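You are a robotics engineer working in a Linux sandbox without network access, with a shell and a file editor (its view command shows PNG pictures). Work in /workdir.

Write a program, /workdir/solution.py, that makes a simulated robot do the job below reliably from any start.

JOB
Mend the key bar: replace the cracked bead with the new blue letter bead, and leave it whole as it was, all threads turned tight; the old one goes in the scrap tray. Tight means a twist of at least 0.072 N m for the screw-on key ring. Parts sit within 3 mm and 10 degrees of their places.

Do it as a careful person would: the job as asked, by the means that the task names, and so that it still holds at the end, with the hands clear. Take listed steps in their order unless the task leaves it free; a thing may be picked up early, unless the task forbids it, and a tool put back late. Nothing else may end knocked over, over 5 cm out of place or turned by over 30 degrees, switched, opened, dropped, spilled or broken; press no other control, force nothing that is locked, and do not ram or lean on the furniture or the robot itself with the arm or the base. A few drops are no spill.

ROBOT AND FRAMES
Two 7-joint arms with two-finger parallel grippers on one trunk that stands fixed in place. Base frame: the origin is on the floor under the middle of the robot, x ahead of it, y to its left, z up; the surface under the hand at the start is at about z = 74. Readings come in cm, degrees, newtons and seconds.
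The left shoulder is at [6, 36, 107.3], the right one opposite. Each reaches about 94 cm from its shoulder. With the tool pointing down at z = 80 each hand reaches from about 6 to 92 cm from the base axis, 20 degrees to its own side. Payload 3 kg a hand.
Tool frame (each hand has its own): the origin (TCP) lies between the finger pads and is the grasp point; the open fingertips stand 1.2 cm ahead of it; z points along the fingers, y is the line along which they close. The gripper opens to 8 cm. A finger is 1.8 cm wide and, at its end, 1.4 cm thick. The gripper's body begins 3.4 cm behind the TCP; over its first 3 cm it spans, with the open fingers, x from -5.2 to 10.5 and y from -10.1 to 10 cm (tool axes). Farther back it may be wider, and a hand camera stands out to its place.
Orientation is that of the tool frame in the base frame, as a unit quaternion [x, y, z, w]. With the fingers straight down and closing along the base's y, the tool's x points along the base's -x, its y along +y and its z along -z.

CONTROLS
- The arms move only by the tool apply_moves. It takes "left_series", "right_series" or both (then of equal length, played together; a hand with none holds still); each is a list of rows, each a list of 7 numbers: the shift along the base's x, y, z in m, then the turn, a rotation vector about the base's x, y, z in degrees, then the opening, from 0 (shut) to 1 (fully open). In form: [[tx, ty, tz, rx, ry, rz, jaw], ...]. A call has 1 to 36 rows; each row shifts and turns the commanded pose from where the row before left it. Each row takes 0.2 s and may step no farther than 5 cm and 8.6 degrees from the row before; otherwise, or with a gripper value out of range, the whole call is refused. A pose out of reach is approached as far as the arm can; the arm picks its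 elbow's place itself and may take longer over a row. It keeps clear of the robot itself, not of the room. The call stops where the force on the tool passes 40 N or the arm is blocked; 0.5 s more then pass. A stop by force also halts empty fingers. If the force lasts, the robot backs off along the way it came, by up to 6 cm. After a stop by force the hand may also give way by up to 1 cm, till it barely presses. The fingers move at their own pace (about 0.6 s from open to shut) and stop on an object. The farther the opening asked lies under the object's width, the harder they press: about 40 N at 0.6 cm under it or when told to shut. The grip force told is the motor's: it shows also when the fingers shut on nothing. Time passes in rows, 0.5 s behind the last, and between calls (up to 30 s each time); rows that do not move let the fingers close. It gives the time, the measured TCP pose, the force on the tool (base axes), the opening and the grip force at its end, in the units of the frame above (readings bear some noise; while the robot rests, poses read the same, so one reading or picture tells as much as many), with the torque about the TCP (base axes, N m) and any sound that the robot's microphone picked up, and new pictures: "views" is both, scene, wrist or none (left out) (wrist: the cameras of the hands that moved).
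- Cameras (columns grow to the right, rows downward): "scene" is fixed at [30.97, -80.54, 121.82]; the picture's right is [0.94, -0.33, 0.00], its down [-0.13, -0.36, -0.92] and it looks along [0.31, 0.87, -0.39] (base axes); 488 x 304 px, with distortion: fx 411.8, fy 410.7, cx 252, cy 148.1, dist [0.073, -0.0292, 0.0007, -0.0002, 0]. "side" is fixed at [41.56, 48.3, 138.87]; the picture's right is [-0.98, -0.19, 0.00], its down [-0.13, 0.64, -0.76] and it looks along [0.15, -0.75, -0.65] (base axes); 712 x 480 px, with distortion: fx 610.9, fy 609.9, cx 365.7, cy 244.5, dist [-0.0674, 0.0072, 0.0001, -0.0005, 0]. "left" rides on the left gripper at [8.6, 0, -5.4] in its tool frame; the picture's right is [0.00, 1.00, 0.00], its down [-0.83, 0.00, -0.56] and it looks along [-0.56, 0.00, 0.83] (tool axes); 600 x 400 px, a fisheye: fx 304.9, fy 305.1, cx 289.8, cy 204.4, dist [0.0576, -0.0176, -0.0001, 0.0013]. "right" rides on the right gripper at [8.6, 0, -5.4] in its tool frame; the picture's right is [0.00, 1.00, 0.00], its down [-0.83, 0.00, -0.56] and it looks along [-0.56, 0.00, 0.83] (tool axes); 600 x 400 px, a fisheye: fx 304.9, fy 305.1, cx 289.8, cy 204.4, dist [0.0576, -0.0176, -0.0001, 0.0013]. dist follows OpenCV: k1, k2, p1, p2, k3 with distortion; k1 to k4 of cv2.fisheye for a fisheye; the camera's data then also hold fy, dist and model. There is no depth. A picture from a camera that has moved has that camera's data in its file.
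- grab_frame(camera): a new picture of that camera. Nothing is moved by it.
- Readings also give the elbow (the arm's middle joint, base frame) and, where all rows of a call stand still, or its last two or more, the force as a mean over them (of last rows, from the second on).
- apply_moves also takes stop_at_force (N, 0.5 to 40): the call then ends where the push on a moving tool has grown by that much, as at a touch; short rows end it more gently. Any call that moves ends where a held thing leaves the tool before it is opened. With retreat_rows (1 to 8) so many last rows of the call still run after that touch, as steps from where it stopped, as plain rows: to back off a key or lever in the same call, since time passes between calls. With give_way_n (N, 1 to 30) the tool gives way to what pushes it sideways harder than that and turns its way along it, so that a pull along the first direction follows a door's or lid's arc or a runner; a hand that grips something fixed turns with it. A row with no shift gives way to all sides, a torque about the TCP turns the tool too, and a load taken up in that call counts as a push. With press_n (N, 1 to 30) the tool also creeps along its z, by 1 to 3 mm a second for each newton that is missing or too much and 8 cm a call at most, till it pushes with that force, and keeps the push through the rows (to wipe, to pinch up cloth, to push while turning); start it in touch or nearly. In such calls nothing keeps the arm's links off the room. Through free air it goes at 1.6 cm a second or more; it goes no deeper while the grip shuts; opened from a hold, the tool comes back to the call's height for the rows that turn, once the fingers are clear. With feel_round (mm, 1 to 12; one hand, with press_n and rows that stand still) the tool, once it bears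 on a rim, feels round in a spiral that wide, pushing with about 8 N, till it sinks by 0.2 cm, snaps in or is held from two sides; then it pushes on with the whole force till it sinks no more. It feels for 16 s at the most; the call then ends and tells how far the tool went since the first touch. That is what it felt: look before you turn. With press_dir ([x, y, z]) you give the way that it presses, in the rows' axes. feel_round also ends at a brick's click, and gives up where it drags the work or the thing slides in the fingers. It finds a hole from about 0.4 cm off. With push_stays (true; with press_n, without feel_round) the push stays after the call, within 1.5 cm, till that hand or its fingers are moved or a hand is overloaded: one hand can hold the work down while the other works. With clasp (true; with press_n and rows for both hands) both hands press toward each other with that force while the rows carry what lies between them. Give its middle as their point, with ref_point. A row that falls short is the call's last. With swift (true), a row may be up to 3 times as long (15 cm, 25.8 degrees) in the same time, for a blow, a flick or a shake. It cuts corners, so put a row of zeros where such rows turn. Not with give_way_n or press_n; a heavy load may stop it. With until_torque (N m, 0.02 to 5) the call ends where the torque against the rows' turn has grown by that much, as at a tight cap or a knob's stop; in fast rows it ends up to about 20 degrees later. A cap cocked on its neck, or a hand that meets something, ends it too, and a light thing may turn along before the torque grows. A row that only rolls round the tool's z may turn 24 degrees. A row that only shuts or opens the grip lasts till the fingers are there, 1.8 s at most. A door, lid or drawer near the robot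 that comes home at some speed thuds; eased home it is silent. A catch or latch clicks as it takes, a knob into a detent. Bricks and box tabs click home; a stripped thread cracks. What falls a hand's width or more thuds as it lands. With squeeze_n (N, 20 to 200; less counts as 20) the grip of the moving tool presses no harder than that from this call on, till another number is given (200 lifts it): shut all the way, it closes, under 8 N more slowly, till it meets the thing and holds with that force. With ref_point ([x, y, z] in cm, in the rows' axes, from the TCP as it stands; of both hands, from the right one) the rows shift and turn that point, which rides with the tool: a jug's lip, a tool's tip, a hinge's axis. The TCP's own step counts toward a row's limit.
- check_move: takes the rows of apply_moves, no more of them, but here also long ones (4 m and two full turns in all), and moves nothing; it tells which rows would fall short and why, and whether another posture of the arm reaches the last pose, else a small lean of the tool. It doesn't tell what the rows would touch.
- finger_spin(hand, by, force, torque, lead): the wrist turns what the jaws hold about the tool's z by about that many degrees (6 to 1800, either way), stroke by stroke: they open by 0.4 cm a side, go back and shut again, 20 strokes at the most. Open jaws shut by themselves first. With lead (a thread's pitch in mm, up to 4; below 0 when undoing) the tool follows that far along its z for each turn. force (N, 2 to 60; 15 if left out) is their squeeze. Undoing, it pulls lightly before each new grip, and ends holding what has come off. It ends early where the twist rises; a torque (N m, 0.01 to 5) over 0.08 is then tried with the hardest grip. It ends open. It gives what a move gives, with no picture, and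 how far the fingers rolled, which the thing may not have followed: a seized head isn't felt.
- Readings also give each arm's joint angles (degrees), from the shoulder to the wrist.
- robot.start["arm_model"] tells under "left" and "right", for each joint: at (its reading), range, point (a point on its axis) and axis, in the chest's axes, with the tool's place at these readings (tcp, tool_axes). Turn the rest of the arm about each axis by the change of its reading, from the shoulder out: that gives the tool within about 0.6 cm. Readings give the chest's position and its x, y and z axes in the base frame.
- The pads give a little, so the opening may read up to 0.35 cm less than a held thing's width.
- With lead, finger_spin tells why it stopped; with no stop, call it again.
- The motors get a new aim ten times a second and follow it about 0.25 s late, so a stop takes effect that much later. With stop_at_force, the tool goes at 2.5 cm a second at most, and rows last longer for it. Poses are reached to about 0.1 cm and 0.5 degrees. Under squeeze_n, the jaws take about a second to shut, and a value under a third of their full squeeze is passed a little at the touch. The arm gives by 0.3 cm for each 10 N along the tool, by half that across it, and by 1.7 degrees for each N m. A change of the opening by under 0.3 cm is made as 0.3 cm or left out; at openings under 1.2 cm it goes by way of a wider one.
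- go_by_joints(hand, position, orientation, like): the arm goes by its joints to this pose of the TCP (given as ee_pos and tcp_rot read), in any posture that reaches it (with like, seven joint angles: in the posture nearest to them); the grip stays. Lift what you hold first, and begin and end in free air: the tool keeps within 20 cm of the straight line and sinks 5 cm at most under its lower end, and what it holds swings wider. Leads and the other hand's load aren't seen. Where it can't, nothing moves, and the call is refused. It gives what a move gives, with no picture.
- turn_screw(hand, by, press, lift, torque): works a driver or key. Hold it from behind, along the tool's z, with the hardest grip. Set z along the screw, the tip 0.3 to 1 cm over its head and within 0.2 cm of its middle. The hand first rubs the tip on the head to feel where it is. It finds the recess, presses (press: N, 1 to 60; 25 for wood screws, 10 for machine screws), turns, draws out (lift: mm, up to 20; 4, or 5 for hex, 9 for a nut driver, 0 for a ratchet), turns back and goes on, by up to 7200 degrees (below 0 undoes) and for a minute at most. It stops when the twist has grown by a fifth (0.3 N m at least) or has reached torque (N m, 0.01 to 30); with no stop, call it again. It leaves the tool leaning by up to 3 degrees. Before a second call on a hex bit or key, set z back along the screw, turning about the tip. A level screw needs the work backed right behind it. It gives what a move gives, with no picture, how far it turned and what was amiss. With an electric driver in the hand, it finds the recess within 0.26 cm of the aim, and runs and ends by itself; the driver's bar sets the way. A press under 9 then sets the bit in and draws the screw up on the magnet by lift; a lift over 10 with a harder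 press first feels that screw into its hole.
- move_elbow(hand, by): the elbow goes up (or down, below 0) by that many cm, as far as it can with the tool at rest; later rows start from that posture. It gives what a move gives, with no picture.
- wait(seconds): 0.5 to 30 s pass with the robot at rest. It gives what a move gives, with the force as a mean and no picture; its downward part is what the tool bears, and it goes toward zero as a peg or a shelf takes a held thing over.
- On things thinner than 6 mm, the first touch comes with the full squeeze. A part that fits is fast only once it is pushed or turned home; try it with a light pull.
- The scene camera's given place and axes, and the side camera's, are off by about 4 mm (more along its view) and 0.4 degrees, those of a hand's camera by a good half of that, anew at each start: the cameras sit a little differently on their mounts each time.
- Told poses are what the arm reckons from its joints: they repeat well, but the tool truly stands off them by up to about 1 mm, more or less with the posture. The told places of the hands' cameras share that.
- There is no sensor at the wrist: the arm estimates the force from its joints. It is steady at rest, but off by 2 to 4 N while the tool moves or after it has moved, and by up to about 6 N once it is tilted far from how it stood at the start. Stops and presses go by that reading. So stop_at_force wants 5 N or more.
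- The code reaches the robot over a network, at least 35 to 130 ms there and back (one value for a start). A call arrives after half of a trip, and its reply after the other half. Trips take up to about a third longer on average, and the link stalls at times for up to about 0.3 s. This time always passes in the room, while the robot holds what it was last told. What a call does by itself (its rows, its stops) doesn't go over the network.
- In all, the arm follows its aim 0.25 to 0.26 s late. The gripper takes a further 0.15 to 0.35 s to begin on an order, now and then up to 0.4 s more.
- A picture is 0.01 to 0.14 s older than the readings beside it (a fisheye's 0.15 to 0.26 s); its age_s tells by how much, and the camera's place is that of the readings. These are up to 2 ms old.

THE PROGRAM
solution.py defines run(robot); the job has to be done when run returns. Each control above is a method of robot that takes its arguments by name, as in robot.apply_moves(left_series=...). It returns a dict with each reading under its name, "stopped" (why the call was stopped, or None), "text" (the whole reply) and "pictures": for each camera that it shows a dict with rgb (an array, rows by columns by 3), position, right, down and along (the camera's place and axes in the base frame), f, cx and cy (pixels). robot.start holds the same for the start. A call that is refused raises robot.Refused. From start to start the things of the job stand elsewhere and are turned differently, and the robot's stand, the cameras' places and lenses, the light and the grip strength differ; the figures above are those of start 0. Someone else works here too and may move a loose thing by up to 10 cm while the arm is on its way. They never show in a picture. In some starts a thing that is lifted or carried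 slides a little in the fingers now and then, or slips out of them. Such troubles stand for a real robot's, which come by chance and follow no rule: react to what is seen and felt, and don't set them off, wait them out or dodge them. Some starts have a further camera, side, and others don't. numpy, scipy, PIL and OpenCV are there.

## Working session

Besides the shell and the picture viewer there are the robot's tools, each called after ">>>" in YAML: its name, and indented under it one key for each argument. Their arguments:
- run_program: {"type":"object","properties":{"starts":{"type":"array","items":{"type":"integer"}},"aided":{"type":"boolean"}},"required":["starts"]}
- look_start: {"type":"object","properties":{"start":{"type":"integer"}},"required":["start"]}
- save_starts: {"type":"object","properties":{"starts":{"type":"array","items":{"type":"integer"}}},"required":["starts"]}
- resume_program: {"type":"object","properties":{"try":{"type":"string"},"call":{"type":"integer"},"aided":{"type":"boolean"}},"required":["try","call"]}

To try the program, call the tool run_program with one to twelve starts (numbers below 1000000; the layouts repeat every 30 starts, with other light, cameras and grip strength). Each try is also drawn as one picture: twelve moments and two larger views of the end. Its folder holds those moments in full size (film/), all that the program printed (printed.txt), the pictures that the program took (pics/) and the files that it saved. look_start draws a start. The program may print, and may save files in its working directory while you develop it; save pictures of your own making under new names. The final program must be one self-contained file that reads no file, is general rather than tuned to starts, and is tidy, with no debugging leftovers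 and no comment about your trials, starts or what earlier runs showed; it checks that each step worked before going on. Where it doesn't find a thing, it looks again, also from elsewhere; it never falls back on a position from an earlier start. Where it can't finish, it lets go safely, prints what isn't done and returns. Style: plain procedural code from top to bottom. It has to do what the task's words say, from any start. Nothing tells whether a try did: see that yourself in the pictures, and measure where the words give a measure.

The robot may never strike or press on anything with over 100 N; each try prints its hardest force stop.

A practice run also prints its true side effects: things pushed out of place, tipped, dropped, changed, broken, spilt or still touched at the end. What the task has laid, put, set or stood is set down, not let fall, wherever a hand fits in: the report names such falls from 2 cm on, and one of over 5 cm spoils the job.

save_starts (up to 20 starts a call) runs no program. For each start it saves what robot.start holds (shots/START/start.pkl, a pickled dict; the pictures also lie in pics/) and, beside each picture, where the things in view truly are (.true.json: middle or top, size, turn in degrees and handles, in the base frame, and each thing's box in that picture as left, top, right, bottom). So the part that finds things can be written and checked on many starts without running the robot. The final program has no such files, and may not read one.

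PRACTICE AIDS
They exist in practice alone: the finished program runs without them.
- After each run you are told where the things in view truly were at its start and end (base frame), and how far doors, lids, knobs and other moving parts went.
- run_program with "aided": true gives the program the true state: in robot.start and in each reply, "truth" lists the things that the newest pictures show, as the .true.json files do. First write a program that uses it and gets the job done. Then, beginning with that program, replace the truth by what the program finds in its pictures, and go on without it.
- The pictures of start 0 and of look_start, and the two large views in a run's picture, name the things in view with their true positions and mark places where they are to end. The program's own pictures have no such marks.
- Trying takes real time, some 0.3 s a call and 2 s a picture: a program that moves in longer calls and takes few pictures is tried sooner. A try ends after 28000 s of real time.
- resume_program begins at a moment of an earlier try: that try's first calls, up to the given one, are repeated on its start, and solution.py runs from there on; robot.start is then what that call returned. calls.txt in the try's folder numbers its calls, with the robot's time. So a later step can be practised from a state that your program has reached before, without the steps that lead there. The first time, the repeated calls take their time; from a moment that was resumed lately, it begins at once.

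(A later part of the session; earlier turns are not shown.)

>>> run_program:
  starts: [472,473,474,475,476,477,478,479,480,481,482,483]

```text
start 472: the program ran to its end; ended at 684 s after 444 calls; force stops 0; side effects: none; picture: runs/076_start472/film.png
truly, at the start (base frame, cm): bead bar middle [63.5, -6.5, 81.0], turned -90.0 degrees; flower bead middle [63.5, -6.5, 77.6], turned -90.0 degrees; letter bead middle [63.5, -6.5, 78.8], turned -90.0 degrees; letter bead middle [63.5, -6.5, 80.2], turned -90.0 degrees; letter bead middle [63.5, -6.5, 81.6], turned -90.0 degrees; letter bead middle [55.7, -3.4, 74.7], turned -120.0 degrees; letter bead middle [63.5, -6.5, 84.4], turned -90.0 degrees; star bead middle [63.6, -6.5, 85.5], turned -90.0 degrees; screw-on key ring middle [63.5, -6.6, 88.0], turned -90.0 degrees; cracked bead middle [63.5, -6.5, 83.0], turned -90.0 degrees; scrap tray top [61.5, 13.5, 74.4], turned -90.0 degrees; scrap tray middle [61.5, 13.5, 75.1], turned -90.0 degrees; spare bead middle [60.5, -28.8, 75.6], turned -86.0 degrees; spare bead middle [60.5, -19.6, 75.6], turned -89.0 degrees; felt bead board middle [60.5, -26.5, 74.5], turned -90.0 degrees; capsule cup middle [50.5, -44.0, 75.3], turned -90.0 degrees
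truly, at the end (base frame, cm): bead bar middle [63.5, -6.5, 81.0], turned -91.0 degrees; flower bead middle [63.5, -6.5, 77.6], turned -91.0 degrees; letter bead middle [63.5, -6.5, 78.8], turned -91.0 degrees; letter bead middle [63.5, -6.5, 80.2], turned -91.0 degrees; letter bead middle [63.5, -6.5, 81.6], turned -91.0 degrees; letter bead middle [63.6, -6.5, 83.0], turned 0.0 degrees; letter bead middle [63.6, -6.5, 84.4], turned -90.0 degrees; star bead middle [63.7, -6.5, 85.5], turned -91.0 degrees; screw-on key ring middle [63.5, -6.6, 88.0], turned -95.0 degrees; cracked bead middle [61.4, 13.6, 75.1], turned 180.0 degrees; scrap tray top [61.5, 13.5, 74.4], turned -90.0 degrees; capsule cup middle [50.5, -44.0, 75.3], turned -90.0 degrees; capsule cup middle [49.5, -52.5, 75.3], turned -90.0 degrees; spare bead middle [60.5, -28.8, 75.6], turned -86.0 degrees; capsule cup middle [60.0, -44.0, 75.3], turned -90.0 degrees; felt bead board middle [60.5, -26.5, 74.5], turned -90.0 degrees
The key bar is mended.

start 473: the program ran to its end; ended at 707 s after 443 calls; force stops 0; side effects: none; picture: runs/076_start473/film.png
truly, at the start (base frame, cm): bead bar middle [63.5, -21.5, 81.0], turned -90.0 degrees; flower bead middle [63.5, -21.5, 77.6], turned -90.0 degrees; letter bead middle [63.5, -21.5, 78.8], turned -90.0 degrees; letter bead middle [63.5, -21.5, 80.2], turned -90.0 degrees; letter bead middle [63.5, -21.5, 81.6], turned -90.0 degrees; letter bead middle [57.8, -14.7, 74.7], turned 159.0 degrees; letter bead middle [63.5, -21.5, 84.4], turned -90.0 degrees; star bead middle [63.6, -21.5, 85.5], turned -90.0 degrees; screw-on key ring middle [63.5, -21.6, 88.0], turned -90.0 degrees; cracked bead middle [63.5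, -21.5, 83.0], turned -90.0 degrees; scrap tray top [72.1, -22.9, 74.4], turned -172.0 degrees; spare bead middle [60.5, -34.6, 75.6], turned -89.0 degrees; spare bead middle [60.5, -43.8, 75.6], turned -86.0 degrees; felt bead board middle [60.5, -41.5, 74.5], turned -90.0 degrees
truly, at the end (base frame, cm): bead bar middle [63.5, -21.5, 81.0], turned -91.0 degrees; flower bead middle [63.5, -21.5, 77.6], turned -90.0 degrees; letter bead middle [63.5, -21.5, 78.8], turned -90.0 degrees; letter bead middle [63.5, -21.5, 80.2], turned -90.0 degrees; letter bead middle [63.5, -21.5, 81.6], turned -90.0 degrees; letter bead middle [63.5, -21.5, 83.0], turned -90.0 degrees; letter bead middle [63.5, -21.6, 84.4], turned -1.0 degrees; star bead middle [63.6, -21.6, 85.5], turned -93.0 degrees; screw-on key ring middle [63.5, -21.6, 88.0], turned -91.0 degrees; cracked bead middle [71.7, -22.6, 75.1], turned -154.0 degrees; scrap tray top [72.1, -22.9, 74.4], turned -172.0 degrees; spare bead middle [60.5, -34.6, 75.6], turned -89.0 degrees; spare bead middle [60.5, -43.8, 75.6], turned -86.0 degrees; felt bead board middle [60.5, -41.5, 74.5], turned -90.0 degrees; capsule cup middle [50.5, -59.0, 75.3], turned -90.0 degrees
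The key bar is mended.

start 474: the program ran to its end; ended at 900 s after 633 calls; force stops 0; side effects: none; picture: runs/076_start474/film.png
truly, at the start (base frame, cm): bead bar middle [63.5, -6.5, 81.0], turned -90.0 degrees; flower bead middle [63.5, -6.5, 77.6], turned -90.0 degrees; letter bead middle [63.5, -6.5, 78.8], turned -90.0 degrees; letter bead middle [63.5, -6.5, 80.2], turned -90.0 degrees; letter bead middle [63.5, -6.5, 81.6], turned -90.0 degrees; letter bead middle [74.3, -25.1, 75.6], turned 96.0 degrees; letter bead middle [63.5, -6.5, 84.4], turned -90.0 degrees; star bead middle [63.6, -6.5, 85.5], turned -90.0 degrees; screw-on key ring middle [63.5, -6.6, 88.0], turned -90.0 degrees; cracked bead middle [63.5, -6.5, 83.0], turned -90.0 degrees; scrap tray top [71.3, -3.7, 74.4], turned 114.0 degrees; spare bead middle [66.0, -27.6, 75.6], turned -80.0 degrees; spare bead middle [65.0, -18.4, 75.6], turned -83.0 degrees; felt bead board middle [65.8, -25.3, 74.5], turned -84.0 degrees; capsule cup middle [50.5, -44.0, 75.3], turned -90.0 degrees; capsule cup middle [60.0, -44.0, 75.3], turned -90.0 degrees
truly, at the end (base frame, cm): bead bar middle [63.5, -6.5, 81.0], turned -90.0 degrees; flower bead middle [63.5, -6.5, 77.6], turned -90.0 degrees; letter bead middle [63.5, -6.5, 78.8], turned -90.0 degrees; letter bead middle [63.5, -6.5, 80.2], turned -90.0 degrees; letter bead middle [63.5, -6.5, 81.6], turned -90.0 degrees; letter bead middle [63.5, -6.5, 83.0], turned 180.0 degrees; letter bead middle [63.5, -6.5, 84.4], turned 0.0 degrees; star bead middle [63.6, -6.5, 85.5], turned -90.0 degrees; screw-on key ring middle [63.5, -6.6, 88.0], turned -89.0 degrees; cracked bead middle [71.1, -3.5,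 75.1], turned 175.0 degrees; scrap tray top [71.3, -3.7, 74.4], turned 114.0 degrees; capsule cup middle [50.5, -44.0, 75.3], turned -90.0 degrees; capsule cup middle [49.5, -52.5, 75.3], turned -90.0 degrees; capsule cup middle [60.0, -44.0, 75.3], turned -90.0 degrees; capsule cup middle [59.0, -52.5, 75.3], turned -90.0 degrees; spare bead middle [66.0, -27.6, 75.6], turned -80.0 degrees
The key bar is mended.

start 475: the program ran to its end; ended at 636 s after 414 calls; force stops 0; side effects: none; picture: runs/076_start475/film.png
truly, at the start (base frame, cm): bead bar middle [73.5, -11.5, 81.0], turned -90.0 degrees; flower bead middle [73.5, -11.5, 77.6], turned -90.0 degrees; letter bead middle [73.5, -11.5, 78.8], turned -90.0 degrees; letter bead middle [73.5, -11.5, 80.2], turned -90.0 degrees; letter bead middle [73.5, -11.5, 81.6], turned -90.0 degrees; letter bead middle [72.4, -34.2, 75.6], turned -13.0 degrees; letter bead middle [73.5, -11.5, 84.4], turned -90.0 degrees; star bead middle [73.6, -11.5, 85.5], turned -90.0 degrees; screw-on key ring middle [73.5, -11.6, 88.0], turned -90.0 degrees; cracked bead middle [73.5, -11.5, 83.0], turned -90.0 degrees; scrap tray top [71.5, 8.5, 74.4], turned -90.0 degrees; scrap tray middle [71.5, 8.5, 75.1], turned -90.0 degrees; spare bead middle [63.3, -23.4, 75.6], turned -66.0 degrees; spare bead middle [67.0, -31.9, 75.6], turned -63.0 degrees; felt bead board middle [66.1, -29.7, 74.5], turned -67.0 degrees
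truly, at the end (base frame, cm): bead bar middle [73.5, -11.5, 81.0], turned -89.0 degrees; flower bead middle [73.5, -11.5, 77.6], turned -89.0 degrees; letter bead middle [73.5, -11.5, 78.8], turned -89.0 degrees; letter bead middle [73.5, -11.5, 80.2], turned -89.0 degrees; letter bead middle [73.5, -11.5, 81.6], turned -89.0 degrees; letter bead middle [73.5, -11.5, 83.0], turned 0.0 degrees; letter bead middle [73.5, -11.5, 84.4], turned -90.0 degrees; star bead middle [73.6, -11.5, 85.5], turned -91.0 degrees; screw-on key ring middle [73.5, -11.5, 88.0], turned -89.0 degrees; cracked bead middle [71.3, 8.4, 75.1], turned 179.0 degrees; scrap tray top [71.5, 8.5, 74.4], turned -90.0 degrees; capsule cup middle [60.5, -49.0, 75.3], turned -90.0 degrees; spare bead middle [63.3, -23.4, 75.6], turned -66.0 degrees; spare bead middle [67.0, -31.9, 75.6], turned -63.0 degrees; felt bead board middle [66.1, -29.7, 74.5], turned -67.0 degrees; capsule cup middle [59.5, -57.5, 75.3], turned -90.0 degrees
The key bar is mended.

start 476: the program ran to its end; ended at 650 s after 432 calls; force stops 0; side effects: none; picture: runs/076_start476/film.png
truly, at the start (base frame, cm): bead bar middle [63.5, -16.5, 81.0], turned -90.0 degrees; flower bead middle [63.5, -16.5, 77.6], turned -90.0 degrees; letter bead middle [63.5, -16.5, 78.8], turned -90.0 degrees; letter bead middle [63.5, -16.5, 80.2], turned -90.0 degrees; letter bead middle [63.5, -16.5, 81.6], turned -90.0 degrees; letter bead middle [53.0, -33.8, 75.6], turned -11.0 degrees; letter bead middle [63.5, -16.5, 84.4], turned -90.0 degrees; star bead middle [63.6, -16.5, 85.5], turned -90.0 degrees; screw-on key ring middle [63.5, -16.6, 88.0], turned -90.0 degrees; cracked bead middle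 [63.5, -16.5, 83.0], turned -90.0 degrees; scrap tray top [61.5, 3.5, 74.4], turned -90.0 degrees; spare bead middle [56.1, -30.2, 75.6], turned -70.0 degrees; spare bead middle [59.1, -38.9, 75.6], turned -67.0 degrees; felt bead board middle [58.3, -36.7, 74.5], turned -71.0 degrees; scrap tray middle [61.5, 3.5, 75.1], turned -90.0 degrees; capsule cup middle [50.5, -54.0, 75.3], turned -90.0 degrees
truly, at the end (base frame, cm): bead bar middle [63.5, -16.5, 81.0], turned -91.0 degrees; flower bead middle [63.5, -16.5, 77.6], turned -90.0 degrees; letter bead middle [63.5, -16.5, 78.8], turned -90.0 degrees; letter bead middle [63.5, -16.5, 80.2], turned -90.0 degrees; letter bead middle [63.5, -16.5, 81.6], turned -90.0 degrees; letter bead middle [63.5, -16.5, 83.0], turned -1.0 degrees; letter bead middle [63.5, -16.5, 84.4], turned -91.0 degrees; star bead middle [63.6, -16.6, 85.5], turned -91.0 degrees; screw-on key ring middle [63.5, -16.6, 88.0], turned -92.0 degrees; cracked bead middle [61.3, 3.3, 75.1], turned 179.0 degrees; scrap tray top [61.5, 3.5, 74.4], turned -90.0 degrees; spare bead middle [56.1, -30.2, 75.6], turned -70.0 degrees; spare bead middle [59.1, -38.9, 75.6], turned -67.0 degrees; felt bead board middle [58.3, -36.7, 74.5], turned -71.0 degrees; capsule cup middle [50.5, -54.0, 75.3], turned -90.0 degrees; capsule cup middle [60.0, -54.0, 75.3], turned -90.0 degrees
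The key bar is mended.

start 477: the program ran to its end; ended at 699 s after 450 calls; force stops 0; side effects: none; picture: runs/076_start477/film.png
truly, at the start (base frame, cm): bead bar middle [73.5, -16.5, 81.0], turned -90.0 degrees; flower bead middle [73.5, -16.5, 77.6], turned -90.0 degrees; letter bead middle [73.5, -16.5, 78.8], turned -90.0 degrees; letter bead middle [73.5, -16.5, 80.2], turned -90.0 degrees; letter bead middle [73.5, -16.5, 81.6], turned -90.0 degrees; letter bead middle [78.9, -20.1, 74.7], turned -76.0 degrees; letter bead middle [73.5, -16.5, 84.4], turned -90.0 degrees; star bead middle [73.6, -16.5, 85.5], turned -90.0 degrees; screw-on key ring middle [73.5, -16.6, 88.0], turned -90.0 degrees; cracked bead middle [73.5, -16.5, 83.0], turned -90.0 degrees; scrap tray top [71.5, 3.5, 74.4], turned -90.0 degrees; scrap tray middle [71.5, 3.5, 75.1], turned -90.0 degrees; spare bead middle [70.5, -29.6, 75.6], turned -89.0 degrees; spare bead middle [70.5, -38.8, 75.6], turned -86.0 degrees; felt bead board middle [70.5, -36.5, 74.5], turned -90.0 degrees; capsule cup middle [60.5, -54.0, 75.3], turned -90.0 degrees
truly, at the end (base frame, cm): bead bar middle [73.5, -16.5, 81.0], turned -91.0 degrees; flower bead middle [73.5, -16.5, 77.6], turned -90.0 degrees; letter bead middle [73.5, -16.5, 78.8], turned -90.0 degrees; letter bead middle [73.5, -16.5, 80.2], turned -90.0 degrees; letter bead middle [73.5, -16.5, 81.6], turned -90.0 degrees; letter bead middle [73.5, -16.5, 83.0], turned 0.0 degrees; letter bead middle [73.5, -16.5, 84.4], turned -90.0 degrees; star bead middle [73.6, -16.5, 85.5], turned -86.0 degrees; screw-on key ring middle [73.5, -16.6, 88.0], turned -98.0 degrees; cracked bead middle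 [71.2, 3.5, 75.1], turned 179.0 degrees; scrap tray top [71.5, 3.5, 74.4], turned -90.0 degrees; capsule cup middle [60.5, -54.0, 75.3], turned -90.0 degrees; spare bead middle [70.5, -38.8, 75.6], turned -86.0 degrees
The key bar is mended.

start 478: the program ran to its end; ended at 755 s after 496 calls; force stops 0; side effects: none; picture: runs/076_start478/film.png
truly, at the start (base frame, cm): bead bar middle [58.5, -16.5, 81.0], turned -90.0 degrees; flower bead middle [58.5, -16.5, 77.6], turned -90.0 degrees; letter bead middle [58.5, -16.5, 78.8], turned -90.0 degrees; letter bead middle [58.5, -16.5, 80.2], turned -90.0 degrees; letter bead middle [58.5, -16.5, 81.6], turned -90.0 degrees; letter bead middle [53.5, -21.7, 74.7], turned 59.0 degrees; letter bead middle [58.5, -16.5, 84.4], turned -90.0 degrees; star bead middle [58.6, -16.5, 85.5], turned -90.0 degrees; screw-on key ring middle [58.5, -16.6, 88.0], turned -90.0 degrees; cracked bead middle [58.5, -16.5, 83.0], turned -90.0 degrees; scrap tray top [67.2, -16.3, 74.4], turned 88.0 degrees; spare bead middle [55.5, -38.8, 75.6], turned -86.0 degrees; spare bead middle [55.5, -29.6, 75.6], turned -89.0 degrees; felt bead board middle [55.5, -36.5, 74.5], turned -90.0 degrees; capsule cup middle [45.5, -54.0, 75.3], turned -90.0 degrees; capsule cup middle [55.0, -54.0, 75.3], turned -90.0 degrees
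truly, at the end (base frame, cm): bead bar middle [58.5, -16.5, 81.0], turned -91.0 degrees; flower bead middle [58.5, -16.5, 77.6], turned -91.0 degrees; letter bead middle [58.5, -16.5, 78.8], turned -91.0 degrees; letter bead middle [58.5, -16.5, 80.2], turned -91.0 degrees; letter bead middle [58.5, -16.5, 81.6], turned -91.0 degrees; letter bead middle [58.6, -16.5, 83.0], turned 90.0 degrees; letter bead middle [58.6, -16.4, 84.4], turned 180.0 degrees; star bead middle [58.7, -16.5, 85.5], turned -89.0 degrees; screw-on key ring middle [58.5, -16.5, 88.0], turned -86.0 degrees; cracked bead middle [67.0, -16.2, 75.1], turned 150.0 degrees; scrap tray top [67.2, -16.3, 74.4], turned 88.0 degrees; spare bead middle [55.5, -38.8, 75.6], turned -86.0 degrees; spare bead middle [55.5, -29.6, 75.6], turned -89.0 degrees; felt bead board middle [55.5, -36.5, 74.5], turned -90.0 degrees; capsule cup middle [45.5, -54.0, 75.3], turned -90.0 degrees; capsule cup middle [55.0, -54.0, 75.3], turned -90.0 degrees
The key bar is mended.

start 479: the program ran to its end; ended at 643 s after 421 calls; force stops 0; side effects: none; picture: runs/076_start479/film.png
truly, at the start (base frame, cm): bead bar middle [73.5, -6.5, 81.0], turned -90.0 degrees; flower bead middle [73.5, -6.5, 77.6], turned -90.0 degrees; letter bead middle [73.5, -6.5, 78.8], turned -90.0 degrees; letter bead middle [73.5, -6.5, 80.2], turned -90.0 degrees; letter bead middle [73.5, -6.5, 81.6], turned -90.0 degrees; letter bead middle [60.8, -6.8, 74.7], turned 125.0 degrees; letter bead middle [73.5, -6.5, 84.4], turned -90.0 degrees; star bead middle [73.6, -6.5, 85.5], turned -90.0 degrees; screw-on key ring middle [73.5, -6.6, 88.0], turned -90.0 degrees; cracked bead middle [73.5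, -6.5, 83.0], turned -90.0 degrees; scrap tray top [71.5, 13.5, 74.4], turned -90.0 degrees; scrap tray middle [71.5, 13.5, 75.1], turned -90.0 degrees; spare bead middle [70.5, -28.8, 75.6], turned -86.0 degrees; capsule cup middle [60.5, -44.0, 75.3], turned -90.0 degrees; felt bead board middle [70.5, -26.5, 74.5], turned -90.0 degrees; spare bead middle [70.5, -19.6, 75.6], turned -89.0 degrees
truly, at the end (base frame, cm): bead bar middle [73.5, -6.5, 81.0], turned -91.0 degrees; flower bead middle [73.5, -6.5, 77.6], turned -91.0 degrees; letter bead middle [73.5, -6.5, 78.8], turned -91.0 degrees; letter bead middle [73.5, -6.5, 80.2], turned -91.0 degrees; letter bead middle [73.5, -6.5, 81.6], turned -91.0 degrees; letter bead middle [73.5, -6.5, 83.0], turned 90.0 degrees; letter bead middle [73.5, -6.5, 84.4], turned -90.0 degrees; star bead middle [73.6, -6.6, 85.5], turned -90.0 degrees; screw-on key ring middle [73.5, -6.6, 88.0], turned -90.0 degrees; cracked bead middle [71.5, 13.4, 75.1], turned 179.0 degrees; scrap tray top [71.5, 13.5, 74.4], turned -90.0 degrees; capsule cup middle [60.5, -44.0, 75.3], turned -90.0 degrees; capsule cup middle [59.5, -52.5, 75.3], turned -90.0 degrees
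The key bar is mended.

start 480: the program ran to its end; ended at 639 s after 419 calls; force stops 0; side effects: none; picture: runs/076_start480/film.png
truly, at the start (base frame, cm): bead bar middle [58.5, -16.5, 81.0], turned -90.0 degrees; flower bead middle [58.5, -16.5, 77.6], turned -90.0 degrees; letter bead middle [58.5, -16.5, 78.8], turned -90.0 degrees; letter bead middle [58.5, -16.5, 80.2], turned -90.0 degrees; letter bead middle [58.5, -16.5, 81.6], turned -90.0 degrees; letter bead middle [51.7, -9.2, 74.7], turned 65.0 degrees; letter bead middle [58.5, -16.5, 84.4], turned -90.0 degrees; star bead middle [58.6, -16.5, 85.5], turned -90.0 degrees; screw-on key ring middle [58.5, -16.6, 88.0], turned -90.0 degrees; cracked bead middle [58.5, -16.5, 83.0], turned -90.0 degrees; scrap tray top [56.5, 3.5, 74.4], turned -90.0 degrees; spare bead middle [55.5, -38.8, 75.6], turned -86.0 degrees; scrap tray middle [56.5, 3.5, 75.1], turned -90.0 degrees; felt bead board middle [55.5, -36.5, 74.5], turned -90.0 degrees; suede tassel middle [99.9, 25.0, 104.5], turned -86.0 degrees; spare bead middle [55.5, -29.6, 75.6], turned -89.0 degrees
truly, at the end (base frame, cm): bead bar middle [58.5, -16.5, 81.0], turned -89.0 degrees; flower bead middle [58.5, -16.5, 77.6], turned -90.0 degrees; letter bead middle [58.5, -16.5, 78.8], turned -90.0 degrees; letter bead middle [58.5, -16.5, 80.2], turned -90.0 degrees; letter bead middle [58.5, -16.5, 81.6], turned -90.0 degrees; letter bead middle [58.5, -16.5, 83.0], turned -179.0 degrees; letter bead middle [58.5, -16.5, 84.4], turned -90.0 degrees; star bead middle [58.6, -16.5, 85.5], turned -89.0 degrees; screw-on key ring middle [58.5, -16.6, 88.0], turned -91.0 degrees; cracked bead middle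 [56.2, 3.4, 75.1], turned 180.0 degrees; scrap tray top [56.5, 3.5, 74.4], turned -90.0 degrees; spare bead middle [55.5, -38.8, 75.6], turned -86.0 degrees; spare bead middle [55.5, -29.6, 75.6], turned -89.0 degrees; felt bead board middle [55.5, -36.5, 74.5], turned -90.0 degrees; capsule cup middle [45.5, -54.0, 75.3], turned -90.0 degrees; capsule cup middle [55.0, -54.0, 75.3], turned -90.0 degrees
The key bar is mended.

start 481: the program ran to its end; ended at 655 s after 428 calls; force stops 0; side effects: none; picture: runs/076_start481/film.png
truly, at the start (base frame, cm): bead bar middle [68.5, -21.5, 81.0], turned -90.0 degrees; flower bead middle [68.5, -21.5, 77.6], turned -90.0 degrees; letter bead middle [68.5, -21.5, 78.8], turned -90.0 degrees; letter bead middle [68.5, -21.5, 80.2], turned -90.0 degrees; letter bead middle [68.5, -21.5, 81.6], turned -90.0 degrees; letter bead middle [60.8, -27.3, 74.7], turned 106.0 degrees; letter bead middle [68.5, -21.5, 84.4], turned -90.0 degrees; star bead middle [68.6, -21.5, 85.5], turned -90.0 degrees; screw-on key ring middle [68.5, -21.6, 88.0], turned -90.0 degrees; cracked bead middle [68.5, -21.5, 83.0], turned -90.0 degrees; scrap tray top [66.5, -1.5, 74.4], turned -90.0 degrees; scrap tray middle [66.5, -1.5, 75.1], turned -90.0 degrees; spare bead middle [65.5, -34.6, 75.6], turned -89.0 degrees; spare bead middle [65.5, -43.8, 75.6], turned -86.0 degrees; felt bead board middle [65.5, -41.5, 74.5], turned -90.0 degrees; capsule cup middle [55.5, -59.0, 75.3], turned -90.0 degrees
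truly, at the end (base frame, cm): bead bar middle [68.5, -21.5, 81.0], turned -90.0 degrees; flower bead middle [68.5, -21.5, 77.6], turned -90.0 degrees; letter bead middle [68.5, -21.5, 78.8], turned -90.0 degrees; letter bead middle [68.5, -21.5, 80.2], turned -90.0 degrees; letter bead middle [68.5, -21.5, 81.6], turned -90.0 degrees; letter bead middle [68.5, -21.6, 83.0], turned 180.0 degrees; letter bead middle [68.6, -21.6, 84.4], turned -90.0 degrees; star bead middle [68.6, -21.6, 85.5], turned -90.0 degrees; screw-on key ring middle [68.5, -21.6, 88.0], turned -93.0 degrees; cracked bead middle [66.2, -1.6, 75.1], turned 180.0 degrees; scrap tray top [66.5, -1.5, 74.4], turned -90.0 degrees; spare bead middle [65.5, -34.6, 75.6], turned -89.0 degrees; spare bead middle [65.5, -43.8, 75.6], turned -86.0 degrees; felt bead board middle [65.5, -41.5, 74.5], turned -90.0 degrees; capsule cup middle [55.5, -59.0, 75.3], turned -90.0 degrees
The key bar is mended.

start 482: the program ran to its end; ended at 678 s after 454 calls; force stops 0; side effects: none; picture: runs/076_start482/film.png
truly, at the start (base frame, cm): bead bar middle [68.5, -6.5, 81.0], turned -90.0 degrees; flower bead middle [68.5, -6.5, 77.6], turned -90.0 degrees; letter bead middle [68.5, -6.5, 78.8], turned -90.0 degrees; letter bead middle [68.5, -6.5, 80.2], turned -90.0 degrees; letter bead middle [68.5, -6.5, 81.6], turned -90.0 degrees; letter bead middle [54.2, -11.4, 74.7], turned -141.0 degrees; letter bead middle [68.5, -6.5, 84.4], turned -90.0 degrees; star bead middle [68.6, -6.5, 85.5], turned -90.0 degrees; screw-on key ring middle [68.5, -6.6, 88.0], turned -90.0 degrees; cracked bead middle [68.5, -6.5, 83.0], turned -90.0 degrees; scrap tray top [66.5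, 13.5, 74.4], turned -90.0 degrees; spare bead middle [65.5, -19.6, 75.6], turned -89.0 degrees; spare bead middle [65.5, -28.8, 75.6], turned -86.0 degrees; felt bead board middle [65.5, -26.5, 74.5], turned -90.0 degrees; scrap tray middle [66.5, 13.5, 75.1], turned -90.0 degrees; capsule cup middle [65.0, -44.0, 75.3], turned -90.0 degrees
truly, at the end (base frame, cm): bead bar middle [68.5, -6.5, 81.0], turned -89.0 degrees; flower bead middle [68.5, -6.5, 77.6], turned -91.0 degrees; letter bead middle [68.5, -6.5, 78.8], turned -91.0 degrees; letter bead middle [68.5, -6.5, 80.2], turned -91.0 degrees; letter bead middle [68.5, -6.5, 81.6], turned -91.0 degrees; letter bead middle [68.5, -6.5, 83.0], turned 180.0 degrees; letter bead middle [68.5, -6.5, 84.4], turned -90.0 degrees; star bead middle [68.7, -6.5, 85.5], turned -95.0 degrees; screw-on key ring middle [68.5, -6.6, 88.0], turned -89.0 degrees; cracked bead middle [66.3, 13.4, 75.1], turned 180.0 degrees; scrap tray top [66.5, 13.5, 74.4], turned -90.0 degrees; capsule cup middle [55.5, -44.0, 75.3], turned -90.0 degrees; capsule cup middle [54.5, -52.5, 75.3], turned -90.0 degrees; spare bead middle [65.5, -28.8, 75.6], turned -86.0 degrees; capsule cup middle [65.0, -44.0, 75.3], turned -90.0 degrees; felt bead board middle [65.5, -26.5, 74.5], turned -90.0 degrees
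The key bar is mended.

start 483: the program ran to its end; ended at 818 s after 523 calls; force stops 0; side effects: none; picture: runs/076_start483/film.png
truly, at the start (base frame, cm): flower bead middle [78.5, -6.5, 77.6], turned -90.0 degrees; letter bead middle [78.5, -6.5, 78.8], turned -90.0 degrees; letter bead middle [78.5, -6.5, 80.2], turned -90.0 degrees; letter bead middle [78.5, -6.5, 81.6], turned -90.0 degrees; letter bead middle [87.9, -7.6, 74.7], turned -20.0 degrees; letter bead middle [78.5, -6.5, 84.4], turned -90.0 degrees; star bead middle [78.6, -6.5, 85.5], turned -90.0 degrees; screw-on key ring middle [78.5, -6.6, 88.0], turned -90.0 degrees; cracked bead middle [78.5, -6.5, 83.0], turned -90.0 degrees; scrap tray top [75.2, 2.6, 74.4], turned 38.0 degrees; spare bead middle [75.5, -19.6, 75.6], turned -89.0 degrees; spare bead middle [75.5, -28.8, 75.6], turned -86.0 degrees; felt bead board middle [75.5, -26.5, 74.5], turned -90.0 degrees; capsule cup middle [65.5, -44.0, 75.3], turned -90.0 degrees
truly, at the end (base frame, cm): bead bar middle [78.5, -6.6, 81.0], turned -89.0 degrees; flower bead middle [78.5, -6.5, 77.6], turned -89.0 degrees; letter bead middle [78.5, -6.5, 78.8], turned -89.0 degrees; letter bead middle [78.5, -6.6, 80.2], turned -89.0 degrees; letter bead middle [78.5, -6.6, 81.6], turned -89.0 degrees; letter bead middle [78.5, -6.5, 83.0], turned 90.0 degrees; letter bead middle [78.5, -6.5, 84.4], turned -90.0 degrees; star bead middle [78.7, -6.5, 85.5], turned -89.0 degrees; screw-on key ring middle [78.5, -6.6, 88.0], turned -92.0 degrees; cracked bead middle [75.0, 2.5, 75.1], turned 171.0 degrees; scrap tray top [75.2, 2.6, 74.4], turned 38.0 degrees; capsule cup middle [65.5, -44.0, 75.3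], turned -90.0 degrees; capsule cup middle [64.5, -52.5, 75.3], turned -90.0 degrees
The key bar is mended.
```

```bash
cd /workdir; md5sum solution.py final_candidate_4.py runs/076_start472/solution.py; for d in runs/076_*; do echo $d waits $(grep -c ' wait' $d/calls.txt) spins $(grep -c finger_spin $d/calls.txt) $(cat $d/printed.txt); done; python3 dev/endsheet.py 076
```

```text
55894737ec740f24df1963f3405ecbb5  solution.py
55894737ec740f24df1963f3405ecbb5  final_candidate_4.py
55894737ec740f24df1963f3405ecbb5  runs/076_start472/solution.py
runs/076_start472 waits 0 spins 13 The key bar is mended.
runs/076_start473 waits 1 spins 13 The key bar is mended.
runs/076_start474 waits 4 spins 13 The key bar is mended.
runs/076_start475 waits 0 spins 13 The key bar is mended.
runs/076_start476 waits 0 spins 13 The key bar is mended.
runs/076_start477 waits 0 spins 13 The key bar is mended.
runs/076_start478 waits 1 spins 13 The key bar is mended.
runs/076_start479 waits 0 spins 13 The key bar is mended.
runs/076_start480 waits 0 spins 13 The key bar is mended.
runs/076_start481 waits 0 spins 13 The key bar is mended.
runs/076_start482 waits 0 spins 13 The key bar is mended.
runs/076_start483 waits 0 spins 13 The key bar is mended.
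```

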